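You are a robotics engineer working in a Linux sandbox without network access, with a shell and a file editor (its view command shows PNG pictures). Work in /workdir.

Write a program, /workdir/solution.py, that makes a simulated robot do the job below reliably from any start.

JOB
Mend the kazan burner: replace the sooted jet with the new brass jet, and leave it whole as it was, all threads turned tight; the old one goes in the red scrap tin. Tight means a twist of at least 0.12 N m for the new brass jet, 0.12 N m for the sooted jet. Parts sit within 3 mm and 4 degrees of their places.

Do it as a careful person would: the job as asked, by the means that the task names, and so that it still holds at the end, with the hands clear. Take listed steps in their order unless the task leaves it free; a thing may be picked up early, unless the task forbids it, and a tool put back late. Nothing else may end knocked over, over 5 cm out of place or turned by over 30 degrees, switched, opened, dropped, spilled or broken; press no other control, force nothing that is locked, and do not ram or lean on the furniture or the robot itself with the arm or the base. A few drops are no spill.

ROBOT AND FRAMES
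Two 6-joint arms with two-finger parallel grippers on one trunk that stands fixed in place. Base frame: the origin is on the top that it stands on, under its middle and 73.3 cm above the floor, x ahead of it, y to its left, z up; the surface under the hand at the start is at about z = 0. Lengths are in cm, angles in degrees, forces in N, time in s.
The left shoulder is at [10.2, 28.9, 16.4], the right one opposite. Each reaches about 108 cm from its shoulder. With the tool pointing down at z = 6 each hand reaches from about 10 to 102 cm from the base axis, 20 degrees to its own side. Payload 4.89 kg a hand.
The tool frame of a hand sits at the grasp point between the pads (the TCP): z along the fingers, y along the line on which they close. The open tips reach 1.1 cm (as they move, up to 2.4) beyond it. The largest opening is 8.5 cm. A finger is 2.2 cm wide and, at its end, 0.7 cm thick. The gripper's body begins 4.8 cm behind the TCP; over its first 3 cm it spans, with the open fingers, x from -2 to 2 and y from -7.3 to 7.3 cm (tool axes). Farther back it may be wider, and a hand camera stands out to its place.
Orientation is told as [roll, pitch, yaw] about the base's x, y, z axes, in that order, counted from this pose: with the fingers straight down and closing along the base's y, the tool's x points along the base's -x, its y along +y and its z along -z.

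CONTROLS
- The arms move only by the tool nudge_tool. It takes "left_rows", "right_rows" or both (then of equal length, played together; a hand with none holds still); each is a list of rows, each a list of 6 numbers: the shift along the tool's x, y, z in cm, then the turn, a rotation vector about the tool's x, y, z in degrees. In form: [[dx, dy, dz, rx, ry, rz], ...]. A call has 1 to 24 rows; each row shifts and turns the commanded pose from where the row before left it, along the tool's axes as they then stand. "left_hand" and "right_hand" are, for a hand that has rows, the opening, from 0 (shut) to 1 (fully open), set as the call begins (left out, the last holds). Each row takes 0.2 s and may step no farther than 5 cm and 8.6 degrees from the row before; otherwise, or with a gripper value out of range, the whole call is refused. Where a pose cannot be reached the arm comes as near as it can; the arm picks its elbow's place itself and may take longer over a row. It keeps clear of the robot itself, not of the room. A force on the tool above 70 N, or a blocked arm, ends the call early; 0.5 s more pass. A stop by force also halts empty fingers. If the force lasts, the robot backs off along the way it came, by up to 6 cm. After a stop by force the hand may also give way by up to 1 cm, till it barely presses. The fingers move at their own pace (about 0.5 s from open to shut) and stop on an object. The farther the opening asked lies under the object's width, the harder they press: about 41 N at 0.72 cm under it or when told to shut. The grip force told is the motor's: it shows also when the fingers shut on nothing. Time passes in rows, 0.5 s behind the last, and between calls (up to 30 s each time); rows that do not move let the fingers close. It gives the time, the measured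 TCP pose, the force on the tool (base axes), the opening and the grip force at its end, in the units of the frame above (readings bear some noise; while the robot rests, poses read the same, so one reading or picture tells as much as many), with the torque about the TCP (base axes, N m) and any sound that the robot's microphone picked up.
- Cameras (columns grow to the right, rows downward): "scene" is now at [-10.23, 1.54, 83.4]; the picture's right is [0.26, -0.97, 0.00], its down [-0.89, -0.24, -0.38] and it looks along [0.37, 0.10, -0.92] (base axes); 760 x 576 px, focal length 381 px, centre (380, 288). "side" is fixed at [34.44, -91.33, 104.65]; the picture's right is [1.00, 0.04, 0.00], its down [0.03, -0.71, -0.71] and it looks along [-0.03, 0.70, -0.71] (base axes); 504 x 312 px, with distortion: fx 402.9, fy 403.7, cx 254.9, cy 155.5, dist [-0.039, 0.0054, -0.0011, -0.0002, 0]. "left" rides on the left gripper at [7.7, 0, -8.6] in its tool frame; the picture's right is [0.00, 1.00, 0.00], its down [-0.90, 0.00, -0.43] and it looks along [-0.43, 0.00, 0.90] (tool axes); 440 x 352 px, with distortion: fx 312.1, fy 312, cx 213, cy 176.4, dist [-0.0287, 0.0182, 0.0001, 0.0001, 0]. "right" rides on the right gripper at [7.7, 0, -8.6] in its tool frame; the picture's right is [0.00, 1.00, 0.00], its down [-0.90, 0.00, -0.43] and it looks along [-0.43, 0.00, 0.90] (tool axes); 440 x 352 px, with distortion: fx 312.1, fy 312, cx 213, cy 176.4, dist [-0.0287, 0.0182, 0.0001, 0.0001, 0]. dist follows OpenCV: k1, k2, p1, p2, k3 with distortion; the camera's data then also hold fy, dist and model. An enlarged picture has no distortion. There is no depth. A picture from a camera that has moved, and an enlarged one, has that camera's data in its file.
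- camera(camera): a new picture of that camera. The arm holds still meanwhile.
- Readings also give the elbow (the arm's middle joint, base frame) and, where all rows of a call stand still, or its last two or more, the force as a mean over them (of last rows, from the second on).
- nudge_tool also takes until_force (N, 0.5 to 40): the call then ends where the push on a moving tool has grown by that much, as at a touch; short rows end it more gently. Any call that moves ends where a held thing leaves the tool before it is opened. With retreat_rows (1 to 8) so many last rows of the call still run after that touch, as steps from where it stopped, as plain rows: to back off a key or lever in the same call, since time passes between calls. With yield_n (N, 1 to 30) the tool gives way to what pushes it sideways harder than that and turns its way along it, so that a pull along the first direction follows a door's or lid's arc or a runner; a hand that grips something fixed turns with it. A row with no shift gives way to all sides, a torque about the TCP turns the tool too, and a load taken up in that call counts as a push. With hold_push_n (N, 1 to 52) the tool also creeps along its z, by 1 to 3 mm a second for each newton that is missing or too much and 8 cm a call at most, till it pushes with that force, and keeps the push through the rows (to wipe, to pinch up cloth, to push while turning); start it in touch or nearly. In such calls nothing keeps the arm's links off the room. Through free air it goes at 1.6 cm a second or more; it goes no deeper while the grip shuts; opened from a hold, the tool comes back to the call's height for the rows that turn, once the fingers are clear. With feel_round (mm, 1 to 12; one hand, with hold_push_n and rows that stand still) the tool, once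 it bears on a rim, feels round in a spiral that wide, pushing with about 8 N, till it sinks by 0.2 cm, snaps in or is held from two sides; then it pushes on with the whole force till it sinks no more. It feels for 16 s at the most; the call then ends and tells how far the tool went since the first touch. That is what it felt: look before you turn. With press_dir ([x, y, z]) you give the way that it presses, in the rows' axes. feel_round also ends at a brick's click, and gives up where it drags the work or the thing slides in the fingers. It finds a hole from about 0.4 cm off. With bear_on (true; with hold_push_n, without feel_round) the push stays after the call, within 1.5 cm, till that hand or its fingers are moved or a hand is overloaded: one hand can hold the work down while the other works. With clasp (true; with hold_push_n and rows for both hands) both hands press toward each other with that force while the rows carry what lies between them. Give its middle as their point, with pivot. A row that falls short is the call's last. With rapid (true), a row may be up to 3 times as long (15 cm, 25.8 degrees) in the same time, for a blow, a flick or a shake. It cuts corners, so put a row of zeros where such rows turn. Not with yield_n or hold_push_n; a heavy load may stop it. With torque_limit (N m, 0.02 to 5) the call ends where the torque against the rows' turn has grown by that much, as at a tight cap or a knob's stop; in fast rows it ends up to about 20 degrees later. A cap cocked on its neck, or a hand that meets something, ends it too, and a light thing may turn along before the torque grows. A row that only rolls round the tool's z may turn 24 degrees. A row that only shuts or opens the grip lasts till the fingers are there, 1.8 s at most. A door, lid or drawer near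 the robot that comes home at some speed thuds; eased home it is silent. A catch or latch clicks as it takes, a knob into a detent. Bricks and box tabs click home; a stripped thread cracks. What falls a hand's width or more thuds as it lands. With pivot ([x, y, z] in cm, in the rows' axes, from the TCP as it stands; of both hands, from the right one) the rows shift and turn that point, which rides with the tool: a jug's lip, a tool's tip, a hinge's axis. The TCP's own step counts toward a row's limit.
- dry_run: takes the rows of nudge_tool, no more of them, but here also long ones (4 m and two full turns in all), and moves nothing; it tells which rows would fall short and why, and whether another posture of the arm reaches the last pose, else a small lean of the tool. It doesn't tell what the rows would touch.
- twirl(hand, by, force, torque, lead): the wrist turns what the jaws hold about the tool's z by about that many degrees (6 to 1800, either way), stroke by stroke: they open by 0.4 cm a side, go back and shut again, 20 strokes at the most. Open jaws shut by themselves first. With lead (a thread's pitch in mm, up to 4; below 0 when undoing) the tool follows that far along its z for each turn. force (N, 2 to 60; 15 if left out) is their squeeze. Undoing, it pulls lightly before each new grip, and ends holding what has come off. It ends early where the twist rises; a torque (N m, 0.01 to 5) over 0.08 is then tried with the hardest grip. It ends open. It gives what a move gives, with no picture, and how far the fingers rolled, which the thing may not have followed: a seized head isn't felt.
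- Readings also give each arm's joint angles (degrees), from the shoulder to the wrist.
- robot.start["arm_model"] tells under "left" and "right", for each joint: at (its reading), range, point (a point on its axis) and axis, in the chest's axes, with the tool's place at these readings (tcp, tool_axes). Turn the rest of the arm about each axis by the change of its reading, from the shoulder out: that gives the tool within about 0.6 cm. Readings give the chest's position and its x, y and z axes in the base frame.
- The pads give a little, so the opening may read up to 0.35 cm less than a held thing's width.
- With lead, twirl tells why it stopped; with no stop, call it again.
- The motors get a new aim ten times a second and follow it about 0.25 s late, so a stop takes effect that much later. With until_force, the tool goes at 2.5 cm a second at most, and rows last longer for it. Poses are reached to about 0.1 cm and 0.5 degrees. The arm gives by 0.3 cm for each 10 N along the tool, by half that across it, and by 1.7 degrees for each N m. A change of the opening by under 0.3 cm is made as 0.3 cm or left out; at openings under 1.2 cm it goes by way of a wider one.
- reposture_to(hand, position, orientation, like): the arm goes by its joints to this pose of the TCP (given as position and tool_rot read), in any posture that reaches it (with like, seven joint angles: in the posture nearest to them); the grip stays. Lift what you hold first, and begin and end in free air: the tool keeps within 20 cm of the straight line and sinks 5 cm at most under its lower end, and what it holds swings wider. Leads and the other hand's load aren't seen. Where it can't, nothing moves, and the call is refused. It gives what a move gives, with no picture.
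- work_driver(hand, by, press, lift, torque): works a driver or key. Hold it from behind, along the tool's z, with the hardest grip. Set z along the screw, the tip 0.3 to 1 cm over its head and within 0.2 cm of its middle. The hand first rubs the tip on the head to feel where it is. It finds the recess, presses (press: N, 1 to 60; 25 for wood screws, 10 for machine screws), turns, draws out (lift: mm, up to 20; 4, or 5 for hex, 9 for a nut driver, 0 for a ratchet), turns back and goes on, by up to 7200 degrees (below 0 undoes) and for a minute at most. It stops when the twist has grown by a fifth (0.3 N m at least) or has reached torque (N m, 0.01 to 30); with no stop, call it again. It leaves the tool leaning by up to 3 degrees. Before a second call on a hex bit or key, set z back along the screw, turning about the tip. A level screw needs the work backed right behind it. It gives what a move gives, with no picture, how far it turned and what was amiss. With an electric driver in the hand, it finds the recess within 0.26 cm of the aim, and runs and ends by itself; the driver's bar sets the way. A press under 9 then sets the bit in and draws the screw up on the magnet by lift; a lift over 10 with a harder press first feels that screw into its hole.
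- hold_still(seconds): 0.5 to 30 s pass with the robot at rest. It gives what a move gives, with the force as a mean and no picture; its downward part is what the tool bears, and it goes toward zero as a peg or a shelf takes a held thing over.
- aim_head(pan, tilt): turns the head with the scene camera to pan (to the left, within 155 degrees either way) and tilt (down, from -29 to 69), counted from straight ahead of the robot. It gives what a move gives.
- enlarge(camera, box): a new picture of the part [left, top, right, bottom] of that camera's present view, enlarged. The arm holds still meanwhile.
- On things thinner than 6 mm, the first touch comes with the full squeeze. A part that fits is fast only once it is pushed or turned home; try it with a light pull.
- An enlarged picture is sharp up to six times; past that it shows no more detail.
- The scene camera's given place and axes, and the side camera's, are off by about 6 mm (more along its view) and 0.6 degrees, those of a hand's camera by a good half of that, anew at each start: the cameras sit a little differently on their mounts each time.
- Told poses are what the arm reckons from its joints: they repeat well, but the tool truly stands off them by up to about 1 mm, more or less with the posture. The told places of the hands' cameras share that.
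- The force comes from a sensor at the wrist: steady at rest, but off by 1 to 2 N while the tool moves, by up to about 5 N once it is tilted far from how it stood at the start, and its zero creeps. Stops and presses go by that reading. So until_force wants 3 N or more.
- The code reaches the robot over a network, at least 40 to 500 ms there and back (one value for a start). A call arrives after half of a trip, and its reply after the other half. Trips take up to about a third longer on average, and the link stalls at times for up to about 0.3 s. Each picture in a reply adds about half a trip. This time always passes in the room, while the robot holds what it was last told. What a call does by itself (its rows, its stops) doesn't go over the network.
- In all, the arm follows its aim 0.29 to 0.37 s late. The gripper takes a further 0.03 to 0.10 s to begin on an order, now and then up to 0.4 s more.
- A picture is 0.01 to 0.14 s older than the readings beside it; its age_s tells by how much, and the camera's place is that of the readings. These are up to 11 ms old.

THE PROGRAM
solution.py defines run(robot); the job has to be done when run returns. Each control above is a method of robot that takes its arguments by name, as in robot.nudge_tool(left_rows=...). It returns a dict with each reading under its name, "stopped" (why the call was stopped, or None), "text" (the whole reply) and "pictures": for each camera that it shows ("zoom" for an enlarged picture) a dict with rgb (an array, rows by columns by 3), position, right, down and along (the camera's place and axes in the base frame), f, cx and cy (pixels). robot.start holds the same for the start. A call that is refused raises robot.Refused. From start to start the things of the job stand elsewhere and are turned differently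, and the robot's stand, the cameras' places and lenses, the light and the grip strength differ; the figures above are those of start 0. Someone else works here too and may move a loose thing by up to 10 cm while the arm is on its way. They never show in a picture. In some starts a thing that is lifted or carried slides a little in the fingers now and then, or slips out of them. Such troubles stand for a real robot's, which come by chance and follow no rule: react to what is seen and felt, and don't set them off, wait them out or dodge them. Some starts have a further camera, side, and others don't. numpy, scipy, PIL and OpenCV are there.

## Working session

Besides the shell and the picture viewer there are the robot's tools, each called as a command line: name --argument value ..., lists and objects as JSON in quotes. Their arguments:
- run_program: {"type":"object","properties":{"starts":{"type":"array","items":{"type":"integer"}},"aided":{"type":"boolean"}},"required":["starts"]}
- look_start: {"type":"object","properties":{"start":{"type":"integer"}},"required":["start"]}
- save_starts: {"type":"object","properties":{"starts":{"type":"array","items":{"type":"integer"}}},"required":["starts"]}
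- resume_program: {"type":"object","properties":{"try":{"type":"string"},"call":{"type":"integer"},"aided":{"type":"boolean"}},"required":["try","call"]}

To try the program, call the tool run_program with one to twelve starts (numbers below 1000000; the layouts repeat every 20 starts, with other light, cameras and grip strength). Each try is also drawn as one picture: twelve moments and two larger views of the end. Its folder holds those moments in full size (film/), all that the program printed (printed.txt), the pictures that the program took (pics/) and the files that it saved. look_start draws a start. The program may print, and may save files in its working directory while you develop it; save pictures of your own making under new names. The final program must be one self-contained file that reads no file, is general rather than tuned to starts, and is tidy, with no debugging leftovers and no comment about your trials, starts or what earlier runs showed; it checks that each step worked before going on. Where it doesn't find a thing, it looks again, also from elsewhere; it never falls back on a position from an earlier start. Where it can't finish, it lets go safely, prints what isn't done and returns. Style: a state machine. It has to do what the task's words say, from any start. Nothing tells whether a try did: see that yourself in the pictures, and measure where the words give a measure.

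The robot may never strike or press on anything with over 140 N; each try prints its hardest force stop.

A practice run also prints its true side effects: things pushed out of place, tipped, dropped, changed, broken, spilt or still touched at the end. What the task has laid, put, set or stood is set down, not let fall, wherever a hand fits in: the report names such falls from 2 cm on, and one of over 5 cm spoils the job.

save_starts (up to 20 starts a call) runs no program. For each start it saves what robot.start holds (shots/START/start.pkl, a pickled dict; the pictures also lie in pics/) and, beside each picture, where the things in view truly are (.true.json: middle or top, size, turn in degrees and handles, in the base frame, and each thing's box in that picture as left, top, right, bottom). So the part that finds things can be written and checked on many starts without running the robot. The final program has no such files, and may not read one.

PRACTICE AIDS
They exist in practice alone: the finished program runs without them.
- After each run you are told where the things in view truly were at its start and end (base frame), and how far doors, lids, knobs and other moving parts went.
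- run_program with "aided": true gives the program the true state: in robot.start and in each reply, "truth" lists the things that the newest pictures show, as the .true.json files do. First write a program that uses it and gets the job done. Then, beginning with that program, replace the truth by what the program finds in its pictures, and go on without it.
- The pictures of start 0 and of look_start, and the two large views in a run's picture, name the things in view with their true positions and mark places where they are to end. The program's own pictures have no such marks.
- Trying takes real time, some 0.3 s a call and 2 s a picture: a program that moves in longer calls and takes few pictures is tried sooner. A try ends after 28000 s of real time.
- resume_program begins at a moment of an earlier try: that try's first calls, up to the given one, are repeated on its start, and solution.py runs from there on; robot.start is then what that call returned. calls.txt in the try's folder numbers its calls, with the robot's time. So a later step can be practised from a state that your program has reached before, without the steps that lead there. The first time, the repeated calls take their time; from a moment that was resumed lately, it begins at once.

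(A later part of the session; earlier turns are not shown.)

```bash
cd /workdir && for s in 16 34 31 18; do echo == $s; grep -E "DROP|lost|blocked|short|False|divert| drag|^ *[0-9]+ search" runs/047_start$s/log.txt | grep -v unreach | sed 's/  */ /g' | cut -c1-100 | head -24; done
```

```text
== 16
 DROP new brass jet (34.50 26.05 4.76) l0.2 s-0
 682 search new brass jet its seat cpu7.5 
 DROP new brass jet (41.42 32.94 4.97) l20.2 s60
 751 search new brass jet the table cpu7.1 
 DROP flame cap (51.98 20.84 4.36) l0.2 s-15
 1171 search flame cap its seat cpu4.0 
 DROP flame cap (34.12 13.62 16.03) l0.2 s-15
 1226 search flame cap its seat cpu3.8 
 seen v77-80 burner head False (28.77 12.76 8.21) t55.9 y-31 ag 0.29 su 0.19 err true t0 rival t74 s
 seen v84-87 burner head False (27.88 10.63 8.47) t66.2 y103 ag 0.21 su 0.21 err true t0 
 seen v88-89 burner head False (27.76 9.59 7.56) t59.8 y164 ag 0.25 su 0.18 err true t0 rival t73 su
 seen v90-91 burner head False (36.46 10.16 5.64) t45.3 y-60 ag 0.38 su 0.25 err true t0 rival t73 s
 1369 search burner head the table cpu14.8 
 seen v99-102 burner head False (27.27 9.17 9.88) t65.5 y63 ag 0.27 su 0.24 err true t0 rival t66 su
 1480 search burner head the table cpu21.3 
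 seen v109-110 flame ring False None err true t0 
 1556 search flame ring the table cpu4.2 
 stop lost (48.39 30.11 10.43) l0.3 s-6 w 0.0 F [-0.2 0.2 0.1] Tz 0.01 
 1647 search burner head its seat cpu5.3 
 stop lost (42.06 23.59 10.86) l0.3 s-5 w 0.0 F [ 0.1 -0.4 0. ] Tz 0.0 
 1769 search flame ring its seat cpu3.0 
 stop lost (57.99 29.57 4.34) l0.4 s-15 w 0.0 F [-0.3 -0.1 0.5] Tz 0.0 
 1875 search flame cap its seat cpu3.6 
== 34
 DROP burner head (32.17 13.48 18.13) l0.4 s0
 seen v28-29 burner head False (33.37 14.08 4.12) t14.3 y27 ag 0.53 su 0.40 err true t26 rival t76 s
 seen v30-33 burner head False (28.62 16.28 11.71) t68.6 y52 ag 0.32 su 0.30 err true t26 rival t94 
 seen v34-37 burner head False (28.23 15.77 11.00) t75.3 y160 ag 0.33 su 0.31 err true t26 
 422 search burner head the table cpu21.4 
 476 search burner head the table cpu11.7 
 DROP burner head (32.01 16.43 11.43) l18.5 s-2
 523 search burner head the table cpu8.0 
 DROP sooted jet (24.77 -7.39 7.29) l0.3 s8
 779 search sooted jet the tin cpu7.0 
 DROP sooted jet (20.92 -7.17 6.05) l0.1 s-13
 seen v68-71 sooted jet False None err true t126 
 867 search sooted jet the tin cpu10.4 
 seen v79-80 sooted jet False (8.16 -36.20 1.56) t117.9 y158 ag 0.31 su 0.21 err true t126 rival t81
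 931 search sooted jet the tin cpu8.8 
 seen v84-85 sooted jet False (5.34 -35.94 2.49) t160.0 y134 ag 0.23 su 0.16 err true t126 rival t91
 961 search sooted jet the tin cpu6.7 
 seen v93-94 sooted jet False (5.73 -35.80 2.35) t162.2 y49 ag 0.30 su 0.21 err true t126 
 1024 search sooted jet the tin cpu9.0 
 seen v98-99 sooted jet False (8.32 -36.52 1.98) t120.2 y139 ag 0.31 su 0.21 err true t126 rival t12
 seen v100-101 sooted jet False (3.56 -36.17 0.44) t81.9 y35 ag 0.21 su 0.15 err true t126 
 seen v102-102 sooted jet False None err true t126 
 1076 search sooted jet the tin cpu12.7 
 seen v110-111 sooted jet False (6.38 -35.69 2.47) t159.0 y179 ag 0.29 su 0.20 err true t126 
== 31
 seen v15-16 new brass jet False None err true t90 
 189 search new brass jet the table cpu7.4 
 DROP new brass jet (20.42 13.58 17.19) l0.4 s-68
 251 search new brass jet the table cpu8.0 
 288 drag new brass jet the table cpu4.6 
 stop blocked (23.66 19.18 10.38) l29.9 s-180 w 0.0 F [-1.6 0.7 1.1] Tz -0.1 stopped in row 8 (left 
 332 drag new brass jet the table cpu5.3 
 372 drag new brass jet the table cpu5.1 
 408 drag new brass jet the table cpu4.6 
 short (19.96 16.95 3.04) l29.9 s-20 want (19.20 16.19 4.69) l30.1 s-20 [ 57.5 1.6 0. 147.3 141.5 11
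 442 drag new brass jet the table cpu3.9 
 DROP new brass jet (20.92 18.84 16.13) l45.0 s34
 520 search new brass jet the table cpu8.3 
 DROP new brass jet (28.07 16.48 18.93) l0.4 s28
 601 search new brass jet the table cpu9.2 
 DROP support ring (54.79 38.23 5.66) l0.3 s-0
 674 search support ring the table cpu4.8 
 719 drag new brass jet the table cpu4.9 
== 18
 short (29.92 -25.17 3.40) l44.9 s-151 want (28.49 -25.97 5.00) l44.9 s-151 [ 73. 49.4 0. 73.8 111.2
 DROP sooted jet (37.06 10.73 10.91) l0.7 s109
 550 search sooted jet the tin cpu7.3 
 590 drag sooted jet the table cpu6.7 
 DROP sooted jet (40.01 5.57 16.17) l16.3 s-134
 704 search sooted jet the tin cpu7.4 
 short (45.09 -11.09 3.42) l30.5 s-20 want (44.00 -11.00 4.79) l30.1 s-20 [ 50.2 34.6 0. 106.9 162.3
 744 drag sooted jet the table cpu5.3 
 short (44.62 -10.52 3.35) l29.9 s-20 want (43.60 -10.53 4.94) l30.1 s-20 [ 50. 33.8 0. 108. 162.2 1
 796 drag sooted jet the table cpu6.1 
 short (45.54 -11.47 2.78) l30.2 s-20 want (44.28 -11.43 5.00) l30.4 s-20 [ 50. 35.7 0. 105.9 162.3 
 852 drag sooted jet the table cpu5.6 
 short (45.71 -14.79 2.62) l30.2 s-20 want (44.40 -14.79 4.76) l30.2 s-20 [ 51.9 38.5 0. 100.3 158.5
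 915 drag sooted jet the table cpu2.9 
 short (45.68 -13.45 3.74) l30.5 s-1 want (44.74 -13.37 4.85) l30.0 s0 [ 51.1 36.3 0. 102.6 159.4 11
 967 drag sooted jet the table cpu6.0 
 DROP flame cap (56.70 40.49 4.33) l0.3 s0
 1460 search flame cap its seat cpu3.9 
```

```bash
cd /workdir && ls && wc -l src/*.py && cat src/s5_plan.py
```

```text
__pycache__
build.sh
dev
edits
mk.sh
pics
runs
shots
solution.py
src
start0
tmp
  257 src/s1_geom.py
  163 src/s2_models.py
  299 src/s3_vision.py
  170 src/s4_arm.py
  350 src/s5_plan.py
  162 src/s6_eyes.py
  333 src/s7_job.py
 1734 total

# ------------------------------------------------------------------------------------ planning

TABLE, IN_TIN, SEAT, LOOSEN, TIGHTEN = 'the table', 'the tin', 'its seat', 'loosen', 'tighten'


class World:
    """Where everything was last seen or put."""

    def __init__(self):
        self.base, self.free, self.poses = None, None, {}

    def body(self, model):
        return Body(model.shape, self.poses[model], model.colour)

    def fixtures(self):
        return [MAST] + [Body(shape, self.base, colour) for colour, shape in BASE.items() if self.base]

    def bodies(self, *without):
        return [self.body(model) for model in self.poses if model not in without] + self.fixtures()

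    def room(self, points, *without):
        """Distance of each point from the table and from all on it."""
        room = np.minimum(points[..., 2], nearest(self.bodies(*without), points, 9))
        return np.minimum(room, self.free.room(points)) if self.free else room

    def oddness(self, model, pose):
        """How far a pose is from bearing on something without sinking into it, or from the open table."""
        skin = pose.world(model.shape.skin)
        astray = -self.free.bare(skin.mean(0)) if self.free else 0
        return max(astray, abs(np.minimum(skin[:, 2], nearest(self.bodies(model), skin)).min()))

    def seat(self, model):
        return self.base + model.seat * Z

    def floor(self, model, pose):
        """The height of the level surface under a thing: the tin's bottom, the burner's plate or the table."""
        middle = pose.world(model.shape.middle)
        if self.over_tin(model, middle):
            return TIN_FLOOR
        return PLATE_TOP * (np.abs(self.base.local(middle)[:2]) < PLATE_HALF).all()

    def rests(self, model, pose):
        """The poses of rest on the table, in the tin and on the burner that lie near a pose, the nearest first."""
        middle, skin, found = pose.world(model.shape.middle), pose.world(model.shape.skin), []
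        alone = np.minimum(nearest(self.bodies(model), skin), self.free.bare(skin)).min() > 0.7
        for tilt, height in [*((tilt, self.floor(model, pose)) for tilt in model.rests), (0, model.seat or 0)]:
            axes = turn(unit(lean_vector(pose.axis)) * (tilt - pose.tilt)) @ pose.R
            rest = model.resting(middle, axes) + height * Z
            found.append((max(abs((middle - rest.world(model.shape.middle))[2]),
                              np.radians(abs(tilt - pose.tilt)) * model.shape.radius), rest))
        return [rest for off, rest in cheapest(found) if off < model.play * (2.5 if alone else 1)]

    def landing(self, model, pose):
        """Where a thing would come to rest if it fell straight down from a pose."""
        if length((pose.p - self.base.p)[:2]) < 2 and pose.tilt < 20:
            return model.likest(self.seat(model), pose)
        return model.resting(pose.world(model.shape.middle), pose.R)

    def seated(self, model):
        pose = self.poses[model]
        off = pose.world(model.shape.middle) - self.seat(model).world(model.shape.middle)
        twist = wrapped(pose.yaw - self.base.yaw, model.symmetry) if model.symmetry else 0
        return length(off[:2]) < 0.24 and abs(off[2]) < 0.1 and pose.tilt < 1 and abs(twist) < 2.8

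    def on_stud(self, jet):
        if jet not in self.poses or jet.shape is not JET:
            return False
        off = self.body(jet).middle - self.seat(jet).world(jet.shape.middle)
        return length(off[:2]) < 0.4 and abs(off[2]) < 1.0 and self.poses[jet].tilt < 15

    def standing(self, model):
        """Whether it stands upright on the table, out of the burner's way."""
        pose = self.poses[model]
        clear = nearest(self.fixtures(), self.body(model).skin).min() > 1.5
        return pose.tilt < 5 and abs(pose.p[2]) < 0.35 and clear

    def over_tin(self, model, point):
        return model is not TIN and TIN in self.poses and (np.abs(self.poses[TIN].local(point)) < [4.6, 3.6, 2.6]).all()

    def in_tin(self, model):
        return model in self.poses and self.over_tin(model, self.body(model).middle)

    def lying_on(self, model):
        """The other loose things that are in the way of lifting this one, the highest first."""
        rising = self.body(model).skin[::3, None] + np.arange(0.8, 14, 0.6)[:, None] * Z
        found = [other for other in self.poses if other not in (model, TIN) and not self.on_stud(other)
                 and (self.body(other).distance(rising) < -0.12).sum() > 5]
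        return sorted(found, key=lambda other: -self.body(other).skin[:, 2].max())

    def near(self, place, gap):
        """The loose things that can be seen from above and lie within a gap of a place."""
        return [model for model in self.poses if not (self.lying_on(model) or self.on_stud(model))
                and length((self.body(model).middle - place)[:2]) < gap + model.shape.radius]


Transfer = namedtuple('Transfer', 'cost grip pick place target')


class Planner:
    """Chooses grips, places and routes that keep the hand, the wrist and the load clear."""
    STANDOFF = 3.5
    MOST_TILT, MOST_LEAN = 72, 52
    CRAMPED = np.array([0, -12, 0])  # between the mast and the other arm

    def __init__(self, arm, world):
        self.arm, self.world = arm, world
        self.failed, self.blocked = Counter(), []

    def gaps(self, tool, opening, *without):
        """Clearances of the points of hand and wrist at a pose, or None where the arm cannot go."""
        posture = self.arm.posture(tool)
        if posture is None or abs(posture.twist) > self.arm.TWIST_LIMIT:
            return None
        shape = hand_shape(opening)
        return np.concatenate([self.world.room(tool.world(shape.skin), *without) - 0.25 * (shape.grain - 0.45),
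                               self.world.room(posture.links, *without) - self.arm.LINK_RADIUS])

    def standoff(self, tool, leeway=0.0):
        """The pose from which the hand comes in, and to which it draws back."""
        return tool + -(self.STANDOFF * tool.axis + leeway * unit(tool.axis * [1, 1, 0]))

    def access(self, model, tool, opening, leeway=0.0):
        """The cost of coming down to a pose and away again, infinite where something is in the way."""
        back, cost = self.standoff(tool, leeway), 0.0
        for pose in (tool, tool + 0.45 * (back.p - tool.p), back, back + 4 * Z, back + 9 * Z):
            gaps = self.gaps(pose, opening, model)
            if gaps is None or gaps.min() < 0.03:
                return np.inf
            cost += 25 * np.exp(-gaps / 1.2).mean()
        return cost

    def strain(self, tool):
        """The cost of a posture, before looking at what is round it."""
        tilt = 180 - tool.tilt
        posture = self.arm.posture(tool) if tilt < self.MOST_TILT else None
        if posture is None or abs(posture.twist) > self.arm.TWIST_LIMIT:
            return np.inf
        return 0.04 * tilt + (posture.twist / 110) ** 2

    def picks(self, model, pose, among):
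        """Those of the grips that can be taken, as (cost, grip), the best first."""
        found = []
        for grip in among:
            tool = pose @ grip.tool
            cost = grip.cost + self.strain(tool) + 2 * self.failed[grip.tool]
            if np.isfinite(cost):
                access = self.access(model, tool, grip.opening)
                if np.isinf(access):
                    grip = grip._replace(opening=round(grip.width + 0.6, 1))
                    access = self.access(model, tool, grip.opening) + 3
                found.append((cost + access, grip))
        return cheapest(found)

    def transfers(self, model, pose, picks, targets):
        """Ways to take a thing from a pose to a target, from good to poor. targets(grip) gives (cost, pose)."""
        options = []
        for cost, grip in picks:
            pick = pose @ grip.tool
            start = self.arm.attitude(pick)
            for extra, target in targets(grip):
                place = target @ grip.tool
                extra += self.strain(place)
                if np.isfinite(extra):
                    extra += 0.02 * length(self.arm.attitude(place) - start)
                    options.append(Transfer(cost + extra, grip, pick, place, target))
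        options = cheapest(options)[:900]
        for first in range(0, len(options), 60):
            yield from cheapest(
                way._replace(cost=way.cost + self.access(model, way.place, way.grip.opening, model.leeway(way.target)))
                for way in options[first:first + 60])[:3]

    def workable(self, way):
        """Asks the robot whether it reaches both ends of a way, and the poses that it comes and goes by."""
        return self.arm.reaches([pose for end in (way.pick, way.place)
                                 for pose in (end + 12 * Z, self.standoff(end) + 2 * Z, end)])

    def spots(self, model, near, gap=3.0, taken=(), count=14):
        """Free places on the table for a thing, as (cost, place). taken are (place, radius) to keep free."""
        world, radius = self.world, model.shape.radius
        places = lattice((0, -50, 0), (90, 90, 1), 2).reshape(-1, 3)
        room = np.min([world.free.bare(places), length(places - world.base.p) - 12, length(places) - 9], axis=0)
        discs = [(world.body(m).middle * [1, 1, 0], m.shape.radius) for m in world.poses if m is not model]
        for place, size in [*discs, *taken, *self.blocked]:
            room = np.minimum(room, length(places - place) - size)
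        reach = length((places - self.arm.root)[:, :2])
        cost = (0.12 * length((places - near)[:, :2]) + 7 * np.exp((radius + gap - room) / 3.5)
                + 0.4 * np.maximum(0, np.maximum(36 - reach, reach - 65))
                + 0.5 * np.maximum(0, 34 - length(places - self.CRAMPED)))
        cost[(room < radius + gap) | (reach < self.arm.NEAREST + 3)] = np.inf
        found = []
        for value, place in cheapest(zip(cost, places)):
            if len(found) < count and all(length(place - other) > 5 for _, other in found):
                found.append((value, place))
        return found

    def parking(self, model, near):
        """Places for a thing that leave the nearer ones, and the ways there, to the parts still under it."""
        taken, base = [], self.world.base.p
        for part in STACK[:STACK.index(model)] if model in STACK else []:
            if part in self.world.poses and not self.world.standing(part):
                for _, place in self.spots(part, base, taken=taken, count=1):
                    taken += [(point, part.shape.radius) for point in (place, (place + base) / 2)]
        return self.spots(model, near, taken=taken) or self.spots(model, near, gap=1.0)

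    @staticmethod
    def varied(picks, count=6):
        """The best few picks for each way that the thing's axis can lie in the hand."""
        kinds = defaultdict(list)
        for cost, grip in picks:
            kinds[tuple(grip.tool.R[2].round(1))].append((cost, grip))
        return [pick for kind in kinds.values() for pick in kind[:count]]

    @staticmethod
    def spun_for(grip, pose):
        """A tilted pose, spun about the thing's axis so that the hand lies square to it, either way up."""
        across = min(grip.tool.R.T[1::-1], key=lambda side: round(abs(side[2]), 2))
        return [pose @ Pose(R=turn((square - bearing(across)) * Z)) for square in (90, 270)]

    @staticmethod
    def lays(model, tilt, spots):
        """Poses of a thing with this tilt at the spots, facing any way, as (cost, pose)."""
        return [(cost, model.resting(place, turn(facing * Z) @ turn(tilt * Y)) + place[2] * Z)
                for cost, place in spots for facing in range(0, 360, 30)]

    def raisings(self, model, pose, picks, spots):
        """Ways to stand a thing upright at one of the spots, facing any way."""
        targets = [(cost, Pose(place, turn(yaw * Z))) for cost, place in spots
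                   for yaw in pose.yaw + np.arange(0, 360, 30)]
        upright = [(cost, grip) for cost, grip in self.varied(picks) if grip.lean <= self.MOST_LEAN]
        return self.transfers(model, pose, upright, lambda grip: targets)

    def layings(self, model, pose, picks, lays):
        """Ways to lay a thing in one of these poses."""
        return self.transfers(model, pose, self.varied(picks), lambda grip: [
            (cost, spun) for cost, laid in lays for spun in self.spun_for(grip, laid)])

    def onward(self, model, laid):
        """The cost of standing up a thing that lies in a pose, infinite where that cannot be done."""
        picks = self.picks(model, laid, [grip for grip in model.grips if grip.lean <= self.MOST_LEAN])[:2]
        ways = self.raisings(model, laid, picks, [(0, laid.world(model.shape.middle) * [1, 1, 0])])
        return next((way.cost for way in itertools.islice(ways, 2) if self.workable(way)), np.inf)

    def to_table(self, model, pose, picks):
        """Ways to stand a thing upright on the table, and after them ways to bring it nearer to that."""
        yield from self.raisings(model, pose, picks, self.parking(model, pose.p))
        here = [(pose.p * [1, 1, 0], -3)]
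        spots = self.spots(model, pose.p, 8.0, here, 5) or self.spots(model, pose.p, 3.0, here, 5)
        for tilt in model.halfways:
            lays = self.lays(model, tilt, spots)
            if tilt % 180 and tilt in model.rests:
                lays = cheapest((cost + self.onward(model, laid), laid) for cost, laid in lays)
            yield from self.layings(model, pose, picks, lays)

    def to_tin(self, model, pose, picks):
        """Ways to put a thing in the middle of the tin, standing or lying."""
        spots = [(0, self.world.poses[TIN].p * [1, 1, 0] + TIN_FLOOR * Z)]
        return heapq.merge(self.raisings(model, pose, picks, spots),
                           self.layings(model, pose, picks, self.lays(model, 90, spots)), key=lambda way: way.cost)

    def to_seat(self, model, pose, picks):
        """Ways to the thing's seat on the burner, preferring the turn that it had there."""
        seat = self.world.seat(model)
        weight = 0.04 * (model in STACK)
        turns = [wrapped(angle) for angle in range(0, 360, model.symmetry or 5)]
        targets = [(weight * abs(angle), seat.turned(angle * Z, seat.p)) for angle in turns]
        return self.transfers(model, pose, picks[:16], lambda grip: targets)

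    def crowding(self, model, shift):
        """How hemmed in a thing would be on its way through a shift, and how hard to take after it."""
        world, pose = self.world, self.world.poses[model]
        skin = pose.world(model.shape.skin[::3])
        skin = skin[skin[:, 2] > skin[:, 2].min() + 0.4] + np.linspace(0.15, 1, 8)[:, None, None] * shift
        room = np.minimum(nearest(world.bodies(model), skin), world.free.bare(skin))
        easiest = min([30] + [cost for cost, _ in self.picks(model, pose + shift, model.grips[::2])])
        return np.exp(-room).mean() + 2 * max(0, -room.min()) + easiest / 30 + 0.03 * length(shift)

    def drags(self, model):
        """Poses with the shut fingertips on top of a hemmed-in thing, each with a shift toward open space."""
        body = self.world.body(model)
        top = body.skin[np.argmax(body.skin[:, 2] - 0.3 * length((body.skin - body.middle)[:, :2]))]
        leans = [0 * Z] + [lean * heading(angle) for lean in (15, 30) for angle in range(0, 360, 45)]
        tools = [Pose(top, turn(lean) @ turn(yaw * Z) @ DOWN) @ Pose(-tip_reach(0) * Z)
                 for lean in leans for yaw in range(0, 360, 20)]
        tools = cheapest((self.strain(tool) + self.access(model, tool, 0), tool) for tool in tools)[:60]
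        spot = tuple(np.round(body.middle / 2))
        angles = [(min(self.crowding(model, far * heading(angle)) for far in (3, 6, 11))
                   + 0.3 * self.failed[spot, angle], angle) for angle in range(0, 360, 30)]
        for _, angle in cheapest(angles):
            self.failed[spot, angle] += 1
            shift = 3 * heading(angle)
            for _, tool in cheapest((cost + self.access(model, tool + shift, 0), tool) for cost, tool in tools)[:2]:
                yield tool + -0.1 * shift, shift

    def way(self, model, goal, grip=None):
        """The best way to take a thing to a goal, with any grip or with the one that holds it, or None."""
        pose = self.arm.tool @ grip.tool.inverse() if grip else self.world.poses[model]
        ways = {TABLE: self.to_table, IN_TIN: self.to_tin, SEAT: self.to_seat}[goal]
        kinds = [model.straight_grips] if goal == SEAT else [model.grips, model.spare_grips]
        choices = [[(0, grip)]] if grip else (self.picks(model, pose, among) for among in kinds)
        return next((way for picks in choices if picks for way in ways(model, pose, picks) if self.workable(way)), None)

    def lowest(self, tool, points, floor, margin, without):
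        """The least height, not under the floor, to which the tool can come down with this margin."""
        height = max(floor, 45.0)
        while height > floor:
            pose = tool + (height - tool.p[2]) * Z
            spare = self.world.room(pose.world(points), *without).min() - margin
            if spare < 0.1:
                break
            height = max(floor, height - min(spare, 4.0))
        return height

    def detour(self, end, opening, load, bulge):
        """A route that bulges sideways by so much and climbs over what is in its way, as (cost, poses)."""
        start, step, margin = self.arm.tool, *((1.7, 1.3) if load else (3.5, 3.0))
        poses = self.arm.blend(start, end, step, self.arm.ROW_TURN * 0.95)
        side = bulge * unit(np.cross(Z, end.p - start.p))
        poses = [pose + side * np.sin(angle) for pose, angle in zip(poses, np.linspace(0, np.pi, len(poses)))]
        points, without = hand_shape(opening).skin, ()
        floors = np.array([pose.p[2] for pose in poses])
        if load:
            model, grip = load
            held = grip.tool.local(model.shape.skin)
            points, without = np.vstack([points, held, held + grip.depth * Z]), (model,)
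            floors[1:-1] = floors.min()
        safe = np.array([self.lowest(pose, points, floor, margin, without) for pose, floor in zip(poses, floors)])
        heights = np.minimum(np.maximum.accumulate(safe), np.maximum.accumulate(safe[::-1])[::-1])
        heights = ndimage.maximum_filter1d(heights, 3)
        path = [pose + (height - pose.p[2]) * Z for pose, height in zip(poses, heights)]
        postures = [self.arm.posture(pose) for pose in path[1:-1]]
        tight = sum(posture is None or self.world.room(posture.links, *without).min() < self.arm.LINK_RADIUS
                    for posture in postures)
        pause = [None] * int(heights[0] > start.p[2] + 0.5)
        return (50 * tight + (heights.mean() + heights.max() + 0.25 * abs(bulge) if load else 0),
                path[:1] + pause + path[1:] + [None, end + (safe[-1] - end.p[2]) * Z])

    def route(self, end, opening, load=None):
        """Poses that the arm can follow to a place above the end, or None; with a load, as low as may be.

        load is the thing held and its grip. It is given room to hang from the very fingertips.
        """
        def options():
            direct = self.detour(end, opening, load, 0)
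            if direct[0] < 15:
                yield direct
            far = length((end.p - self.arm.tool.p)[:2]) > 12
            yield from cheapest([direct] + [self.detour(end, opening, load, b) for b in (-10, 10, -20, 20) if far])

        return next((poses for _, poses in options() if self.arm.reaches(poses + [end])), None)
```

```bash
cd /workdir && cat src/s6_eyes.py src/s7_job.py
```

```text
# ------------------------------------------------------------------------------------- looking

class Scout:
    """Takes the empty hand about and finds things with its camera."""
    FIRST_LOOK = {'left': [(42, 44), (48, 14), (22, 4)], 'right': [(48, -20), (26, -20)]}
    SECOND_LOOK = [(26, -20), (44, -10), (36, 24), (48, 54)]
    LOW, HIGH = (-2, -48, -1), (76, 76, 19)

    def __init__(self, arm, world):
        self.arm, self.world = arm, world
        self.planner, self.camera = Planner(arm, world), HandCamera(arm)

    def travel(self, end, opening=8.5):
        """Takes the empty hand over everything to a pose, and tells why it did not get there, or None."""
        route = self.planner.route(end, opening)
        if route is None:
            return SHORT
        stop = self.arm.follow(route, 4.0, opening) or self.arm.follow([end, None], 1.5)
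        if stop == BLOCKED:
            self.arm.rise(6)
        return stop

    def vantages(self, point, distance, slant, yaw, earlier):
        """Tool poses from which to look at a point: handy, past the clutter and apart from earlier views."""
        middle, now = bearing(point - self.arm.root), self.arm.attitude(self.arm.tool)[2]
        yaws, options = middle + np.arange(-120, 151, 30) if yaw is None else [yaw], []
        for further, angle in itertools.product((0, 7, 14), yaws):
            tool = self.camera.aimed(point, distance + further, angle, *slant)
            eye = (tool @ self.camera.mount).p
            flaws = sum(length(eye - view.told.p) < distance / 3 for view in earlier) * 5 * (yaw is None)
            flaws += (self.world.room(along(point, eye, 1.0)[3:]) < 1.2).sum() * (yaw is None)
            options.append((abs(angle - now) + abs(angle - middle) / 3 + 100 * further + 300 * flaws, tool))
        return [tool for _, tool in cheapest(options)]

    def look(self, point, radius, distance, slants, yaw=None):
        """Enlarged views of a point, one for each slant (back, aside) that the hand can take."""
        views = []
        for slant in slants:
            for tool in self.vantages(point, distance, slant, yaw, views):
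                gaps = self.planner.gaps(tool, 8.5)
                stop = self.travel(tool) if gaps is not None and gaps.min() > 3 else SHORT
                if stop is None:
                    views.append(self.camera.shoot(point, radius))
                if stop != SHORT:
                    break
        return views

    def overview(self, places=None):
        """Views straight down on these places, from as high as the arm reaches."""
        views = []
        for place in places or self.FIRST_LOOK[self.arm.side]:
            tools = [self.camera.aimed(np.array([*place, height]), 0, 0, 0, 0) for height in (60, 55, 50)]
            if any(self.arm.posture(tool) and self.travel(tool) is None for tool in tools):
                views.append(self.camera.shoot())
        return views

    def look_back(self):
        """A view back over the nearest clutter beyond the burner. It shows the space over a sloping face."""
        free, base = self.world.free, self.world.base.p
        places = lattice((base[0], -35, 0), (95, 45, 1), 1).reshape(-1, 3)
        foot = min(places[free.bare(places) < 0], key=lambda place: length(place - base))
        return self.look(np.array([min(foot[0] - 2, free.walls[0] - 27), foot[1] - 8, 0]), 40, 50, [(25, 0)], 180)

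    def sightings(self, model, views, low=LOW, high=HIGH, guesses=()):
        """Poses that a thing may have in the pictures, the likeliest first."""
        if not views:
            return []
        world, others = self.world, self.world.bodies(model)
        cloud = Cloud(model.colour, views, others, world.free, low, high)
        rests = []
        for tilt in model.rests:
            poses = cloud.poses(model, tilt, model.resting((0, 0), turn(tilt * Y)).p[2], wanted=2)
            if tilt % 180 and poses:
                poses += [poses[0].turned(angle * Z, poses[0].world(model.shape.middle)) for angle in range(40, 360, 40)]
            rests += [fit(model, pose + world.floor(model, pose) * Z, views, others, 0.7, level=True) for pose in poses]
        starts = [(seen.pose, 0.3) for seen in sorted(rests, key=lambda seen: -seen.merit)[:3]]
        if model is not TIN:
            poses = cloud.poses(model)
            starts += [(pose, 0.7) for pose in poses + [model.overturned(pose) for pose in poses[:2]]]
        found = []
        for pose, reach in [(guess, 0.7) for guess in guesses] + starts:
            seen = fit(model, pose, views, others, reach)
            oddness = max(0, world.oddness(model, seen.pose) - 0.6 * model.play)
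            if oddness < 1 and seen.agreement > 0.2:
                found.append((0.8 * oddness - seen.merit - 0.08 * (pose in guesses), seen))
        return [seen for _, seen in cheapest(found)]

    def examine(self, model, expected, leniency=0.0):
        """Looks closely where a thing should be. Stores its pose and tells whether it is there.

        A fit that bears out the expected pose may be poorer by the leniency.
        """
        size, pose = model.shape.radius, expected
        for _ in range(3):
            middle = pose.world(model.shape.middle)
            views = self.look(middle, size + 1.8, max(21, 17 + 1.9 * size), [(16, 20), (16, -20)])
            if len(views) < 2:
                views += self.look(middle, size + 1.8, max(26, 22 + 1.9 * size), [(0, 0), (30, 0)])
            found = self.sightings(model, views, middle - size - 3, middle + size + 3, [pose])
            if not found:
                return False
            pose, agreement, _ = found[0]
            if length(pose.world(model.shape.middle) - middle) < 1.8:
                break
        borne_out = length(pose.p - expected.p) < 1 and pose.axis @ expected.axis > 0.95
        if agreement < model.sure - leniency * borne_out:
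            return False
        if model.reversible and pose.tilt > 90:
            pose = model.overturned(pose)
        for rest in self.world.rests(model, pose)[:1]:
            pose = fit(model, rest, views, self.world.bodies(model), 0.25, level=True).pose
        self.world.poses[model] = model.likest(pose, expected)
        return True

    def seek(self, model, guess, widely, leniency):
        """Seeks a lost thing round the pose where it may be, or over the whole table."""
        if widely:
            views, box = self.overview() + self.overview(self.SECOND_LOOK), (self.LOW, self.HIGH)
        else:
            views = self.look(guess.p * [1, 1, 0], 30, 52, [(0, 0), (24, 22), (24, -22)])
            box = (*(guess.p[:2] - 28), self.LOW[2]), (*(guess.p[:2] + 28), self.HIGH[2])
        found = self.sightings(model, views, *box, [guess])
        for _ in range(3):
            if found and self.examine(model, found[0].pose, leniency):
                return True
            found = [seen for seen in found if length(seen.pose.p - found[0].pose.p) > 4]
        return False

    def find_ring(self, views):
        """The pose of the support ring on the burner, or None."""
        poses = Cloud('dark', views, [MAST], None, self.LOW, self.HIGH).poses(RING, 0, RING.seat) if views else []
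        found = [fit(RING, pose.turned(angle * Z, pose.p), views, [], level=True)
                 for pose in poses for angle in (0, 45)]
        return next((seen.pose for _, seen in cheapest((-s.agreement, s) for s in found if s.agreement > 0.3)), None)

    def calibrate(self, ring):
        """Solves the camera's mount and the burner's pose together, from views all round the support ring."""
        world, top = self.world, ring.world(RING.shape.middle)
        world.base, world.poses[RING] = ring + -RING.seat * Z, ring
        middle = bearing(top - self.arm.root) + 20
        views = self.look(top, 11, 31, [(0, 0), (32, 0)], middle)
        views += self.look(top, 11, 42, [(0, 0)], middle + 100) + self.look(top, 11, 31, [(0, 0)], middle - 100)
        views += self.look(top, 11, 31, [(25, 15)], middle - 60)
        seen = fit(RING, ring, views, [], 1.0, level=True, calibrate=True) if len(views) > 2 else None
        if seen is None or seen.agreement < 0.45:
            world.base, world.poses, self.camera.eye.error = None, {}, np.zeros(6)
            return False
        foot = seen.pose + -RING.seat * Z
        world.base = max((foot.turned(angle * Z, foot.p) for angle in range(0, 360, 90)),
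                         key=lambda base: sum(view.read(view.share['brass'], base.world(PIPE_NUT)) for view in views))
        world.poses = {model: world.seat(model) for model in (OLD_JET, *STACK)}
        return True

    def true_up(self, stud):
        """Shifts all that is seen, so that the stud shows where the fingers have felt it."""
        world = self.world
        shift = (stud - world.base.p) * [1, 1, 0]
        if length(shift) < 0.5:
            self.camera.eye.shift += shift
            world.base += shift
            world.poses = {model: pose + shift for model, pose in world.poses.items()}


# ------------------------------------------------------------------------------------- the job

THREAD_PITCH = 1.25
TIGHT = 0.25
PROOF = 0.17


class GiveUp(Exception):
    """The job cannot be carried on."""


class Job:
    """The state machine. Each state is a method that returns the next state, or None at the end."""
    MOST_STEPS, MOST_TRIES, LENIENCY = 800, 12, 0.13

    def __init__(self, robot):
        self.robot = robot
        self.world, self.views = World(), []
        self.scout, self.helper = (Scout(Arm(robot, side), self.world) for side in ('left', 'right'))
        self.arm, self.planner = self.scout.arm, self.scout.planner
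        self.thing = self.goal = self.way = self.grip = None
        self.doubted, self.fresh, self.last_seen, self.tries = [], set(), {}, Counter()
        self.fallen, self.jet_tight = set(), False

    def run(self):
        state = self.make_room
        try:
            for _ in range(self.MOST_STEPS):
                state = state()
                if state is None:
                    return
            raise GiveUp('too many steps')
        except Exception as reason:
            self.give_up(reason)

    # ---- helpers

    def count_try(self, what):
        self.tries[self.thing, what] += 1
        if self.tries[self.thing, what] > self.MOST_TRIES:
            raise GiveUp(f'{self.thing.name}: no success with "{what}"')
        return self.tries[self.thing, what]

    def doubt(self, *models):
        self.doubted += [model for model in dict.fromkeys(models) if model not in self.doubted]

    def errand(self):
        """The next thing to handle and what to do with it, or None when all is done."""
        world = self.world
        if not self.jet_tight:
            if not (world.on_stud(NEW_JET) or world.standing(NEW_JET)):
                return NEW_JET, TABLE
            for part in reversed(STACK):
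                if not world.standing(part):
                    return part, TABLE
            if world.on_stud(OLD_JET):
                return OLD_JET, LOOSEN
        if not world.in_tin(OLD_JET) or OLD_JET in self.fallen:
            return OLD_JET, IN_TIN
        if not self.jet_tight:
            return NEW_JET, TIGHTEN if world.on_stud(NEW_JET) else SEAT
        for level, part in enumerate(STACK):
            if not world.seated(part) or part in self.fallen:
                for upper in reversed(STACK[level + 1:]):
                    if not world.standing(upper):
                        return upper, TABLE
                return part, SEAT if world.poses[part].tilt < 15 else TABLE
        return None

    def take_hold(self, grip, pick):
        """Comes down onto a thing, feeling for it, and tells whether the fingers got round it."""
        self.fresh.clear()
        back = self.planner.standoff(pick)
        if self.scout.travel(back + 2 * Z, grip.opening):
            return False
        stop = self.arm.follow([back], 0.5, until_force=6) or self.arm.follow([pick], 0.5, until_force=4)
        if stop is None or (stop == TOUCHED and length(self.arm.tool.p - pick.p) < 0.35):
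            return True
        self.arm.follow([back, back + 3 * Z], 1.0)
        return False

    def let_go(self, opening, leeway=0.0):
        self.grip = None
        self.arm.set_fingers(opening)
        self.arm.follow([self.planner.standoff(self.arm.tool, leeway)], 0.8)

    def hold_on_stud(self, rise):
        """Brings the open fingers round the jet on the stud, in line with its thread."""
        upright = self.world.seat(self.thing) + rise * Z
        for _, grip in self.planner.picks(self.thing, upright, self.thing.straight_grips)[:1]:
            if self.take_hold(grip, upright @ grip.tool):
                return grip
        self.doubt(self.thing)
        return None

    def holding(self):
        return abs(self.arm.opening - self.grip.width) < 0.6

    # ---- states that find things

    def make_room(self):
        """The right arm looks over its half of the table, and then swings out of the way."""
        right = self.helper.arm
        self.arm.rise(0, 40, 8.5)
        right.rise(0, 40, 8.5)
        self.views = self.helper.overview()
        self.helper.travel(Pose(right.root * [1, 1, 0] + 58 * heading(-140) + 40 * Z, turn(-140 * Z) @ DOWN))
        return self.survey

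    def survey(self):
        """Finds the burner from above, then the tin and the new jet, and maps the free table."""
        scout, world, views = self.scout, self.world, self.views
        for places in (None, scout.SECOND_LOOK):
            views += scout.overview(places)
            ring = scout.find_ring(views)
            if ring and scout.calibrate(ring):
                break
        else:
            raise GiveUp('the burner was not found')
        for model in (TIN, NEW_JET):
            self.last_seen[model] = world.base
            for seen in scout.sightings(model, views)[:1]:
                world.poses[model] = seen.pose
            world.free = FreeSpace(views, world.bodies())
        world.free.carve(scout.look_back())
        self.doubt(TIN, NEW_JET)
        return self.choose

    def locate(self):
        """Looks at the thing where it was last known to be."""
        thing = self.thing
        if thing in self.world.poses:
            if self.scout.examine(thing, self.world.poses[thing], self.LENIENCY):
                return self.found
            self.last_seen[thing] = self.world.poses.pop(thing)
        return self.search

    def search(self):
        """Seeks a lost thing round where it was, and then over the whole table."""
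        failures = self.count_try('search') - 1
        leniency = self.LENIENCY * min(1, failures / 3)
        seen = self.scout.seek(self.thing, self.last_seen[self.thing], failures % 2, leniency)
        return self.found if seen else self.search

    def found(self):
        self.fresh.add(self.thing)
        self.doubted.remove(self.thing)
        self.tries[self.thing, 'search'] = 0
        return self.choose

    # ---- states that decide

    def choose(self):
        """Looks at whatever is in doubt, and then takes up the next errand."""
        if self.doubted:
            self.thing = self.doubted[0]
            return self.locate
        errand = self.errand()
        if errand is None:
            self.doubt(*[model for model in (RING, CAP, TIN, OLD_JET) if model not in self.fresh])
            return self.choose if self.doubted else self.finish
        self.thing, self.goal = errand
        for upper in self.world.lying_on(self.thing)[:1]:
            self.thing, self.goal = upper, TABLE
        needed = [TIN, self.thing] if self.thing is OLD_JET else [self.thing]
        self.doubt(*[model for model in needed if model not in self.fresh])
        if self.doubted:
            return self.choose
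        self.count_try(self.goal)
        return {LOOSEN: self.loosen, TIGHTEN: self.tighten}.get(self.goal, self.plan)

    def plan(self):
        """Picks a place for the errand, and a grip unless the thing is held already."""
        self.way = self.planner.way(self.thing, self.goal, self.grip)
        if self.way:
            return self.carry if self.grip else self.grasp
        if self.goal != TABLE:
            self.planner.blocked.append((self.world.poses[self.thing].p * [1, 1, 0], 3.0))
            self.goal = TABLE
            return self.plan
        if self.grip:
            raise GiveUp(f'no place for the {self.thing.name}')
        return self.drag

    # ---- states that move things

    def grasp(self):
        grip = self.way.grip
        if self.take_hold(grip, self.way.pick):
            if abs(self.arm.set_fingers(0) - grip.width) < 0.35:
                self.grip = grip
                rise = (self.arm.tool.p - self.way.pick.p)[2]
                self.way = self.way._replace(place=self.way.place + rise * Z)
                return self.carry
            self.let_go(grip.opening)
        self.planner.failed[grip.tool] += 1
        self.doubt(self.thing)
        return self.choose

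    def drag(self):
        """No grip fits round the thing: the fingertips draw it a little toward open space."""
        self.count_try('drag')
        self.fallen.discard(self.thing)
        self.fresh.clear()
        for tool, shift in self.planner.drags(self.thing):
            if self.scout.travel(tool + 4 * Z, 0) is None:
                if self.arm.follow([tool + -0.6 * Z], 0.3, until_force=4) == TOUCHED:
                    self.arm.follow([None] * 4 + [self.arm.tool + shift], 0.2, hold_push_n=11)
                self.arm.rise(5)
                break
        self.doubt(self.thing, *self.world.near(self.world.poses[self.thing].p, 3))
        return self.choose

    def carry(self):
        """Takes the thing, low and over nothing, to just above its place."""
        route = self.planner.route(self.way.place, self.grip.width, (self.thing, self.grip))
        stop = (self.arm.follow(route, 1.8) or self.arm.settle(route[-1])) if route else SHORT
        if stop == LOST or not self.holding():
            return self.dropped
        return self.divert if stop else self.set_down

    def set_down(self):
        """Lowers the thing until its place bears it, and feels for its seat where it meets a rim."""
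        way, threaded = self.way, self.goal == SEAT and self.thing is NEW_JET
        stop = self.arm.follow([way.place + -0.8 * Z], 0.22, until_force=8 if self.thing in STACK else 4)
        sank = False
        if stop == TOUCHED and self.goal == SEAT and (threaded or self.arm.tool.p[2] > way.place.p[2] + 0.55):
            sank = self.arm.feel_round()
        if stop == LOST or not self.holding():
            return self.dropped
        early = self.arm.tool.p[2] - way.place.p[2]
        if threaded:
            return self.start_thread if sank and early < 1.1 else self.divert
        if early > 1.0 and self.count_try('place') % 2:
            return self.divert
        leeway = self.thing.leeway(way.target)
        self.let_go(way.grip.opening, leeway)
        self.world.poses[self.thing] = self.thing.toppled(way.target) if leeway else way.target
        self.fallen.discard(self.thing)
        if self.goal != TABLE or stop != TOUCHED or abs(early) > 0.3 or leeway:
            self.doubt(self.thing)
        return self.choose

    def divert(self):
        """Something is in the way of the held thing: it goes elsewhere on the table for now."""
        self.count_try('divert')
        place = self.way.target.p * [1, 1, 0]
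        self.planner.blocked.append((place, 3.0))
        self.doubt(self.thing, *self.world.near(place, 15))
        self.arm.rise(2)
        self.goal = TABLE
        return self.plan

    def dropped(self):
        """The thing has left the fingers: it, and whatever it may have hit, must be found anew."""
        landing = self.world.landing(self.thing, self.arm.tool @ self.grip.tool.inverse())
        self.arm.rise(10, opening=self.grip.opening)
        self.grip = None
        self.world.poses.pop(self.thing)
        self.last_seen[self.thing] = landing
        self.fallen.add(self.thing)
        self.tries[self.thing, self.goal] -= 1
        self.count_try('hold')
        self.doubt(self.thing, *self.world.near(landing.p, 14))
        return self.choose

    # ---- states that turn the jets

    def loosen(self):
        """Unscrews the old jet until a light pull lifts it, and keeps hold of it."""
        grip = self.hold_on_stud(0)
        if grip is None:
            return self.choose
        for attempt, torque in enumerate((0.6, 0.3, 0.3, 0.6)):
            self.arm.twirl(by=-1800, lead=-THREAD_PITCH, force=30, torque=torque)
            if attempt == 0:
                self.scout.true_up(self.arm.tool.p)
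            self.arm.set_fingers(0)
            if self.arm.follow([self.arm.tool + Z], 0.25, until_force=12) in (None, LOST):
                self.grip, self.goal = grip, IN_TIN
                return self.plan if self.holding() else self.dropped
        self.let_go(grip.opening)
        self.doubt(OLD_JET)
        return self.choose

    def start_thread(self):
        """Turns the new jet under a light push until it has taken the thread."""
        self.arm.play([[0.0, 0.0, 0.0, 0.0, 0.0, 12.0]] * 5, hold_push_n=5, torque_limit=0.3)
        self.arm.twirl(by=500, lead=THREAD_PITCH, force=20, torque=TIGHT)
        self.let_go(self.way.grip.opening)
        self.world.poses[NEW_JET] = self.way.target + 0.2 * Z
        self.doubt(NEW_JET)
        return self.choose

    def tighten(self):
        """Screws the new jet home, and proves it by a twist with a hard grip."""
        grip = self.hold_on_stud(0.3)
        if grip is None:
            return self.choose
        if 'rose' in self.arm.twirl(by=1500, lead=THREAD_PITCH, force=20, torque=TIGHT):
            self.arm.set_fingers(0)
            self.jet_tight = self.arm.play([[0.0, 0.0, 0.0, 0.0, 0.0, 0.4]] * 15, torque_limit=PROOF) == TWISTED
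        self.let_go(grip.opening)
        self.world.poses[NEW_JET] = self.world.seat(NEW_JET)
        self.doubt(NEW_JET)
        return self.choose

    # ---- last states

    def finish(self):
        self.arm.rise(0, 38)
        print('The burner is whole again with the new jet tight, and the old jet is in the tin.')

    def give_up(self, reason):
        """Sets down what is held, clears the hand and tells what is left undone."""
        world = self.world
        if self.grip:
            self.arm.follow([self.arm.tool + -self.arm.tool.p[2] * Z], 0.5, until_force=8)
            self.let_go(self.grip.opening)
            world.poses.pop(self.thing, None)
        self.arm.rise(0, 38)
        undone = [] if self.jet_tight else ['the new jet is not tight on the burner']
        if not world.in_tin(OLD_JET):
            undone.append('the old jet is not in the tin')
        undone += [f'the {part.name} is not in its place' for part in STACK
                   if world.base and not (part in world.poses and world.seated(part))]
        print(f'Stopped ({reason}). Not done: {"; ".join(undone) or "the last check"}.')


def run(robot):
    Job(robot).run()
```

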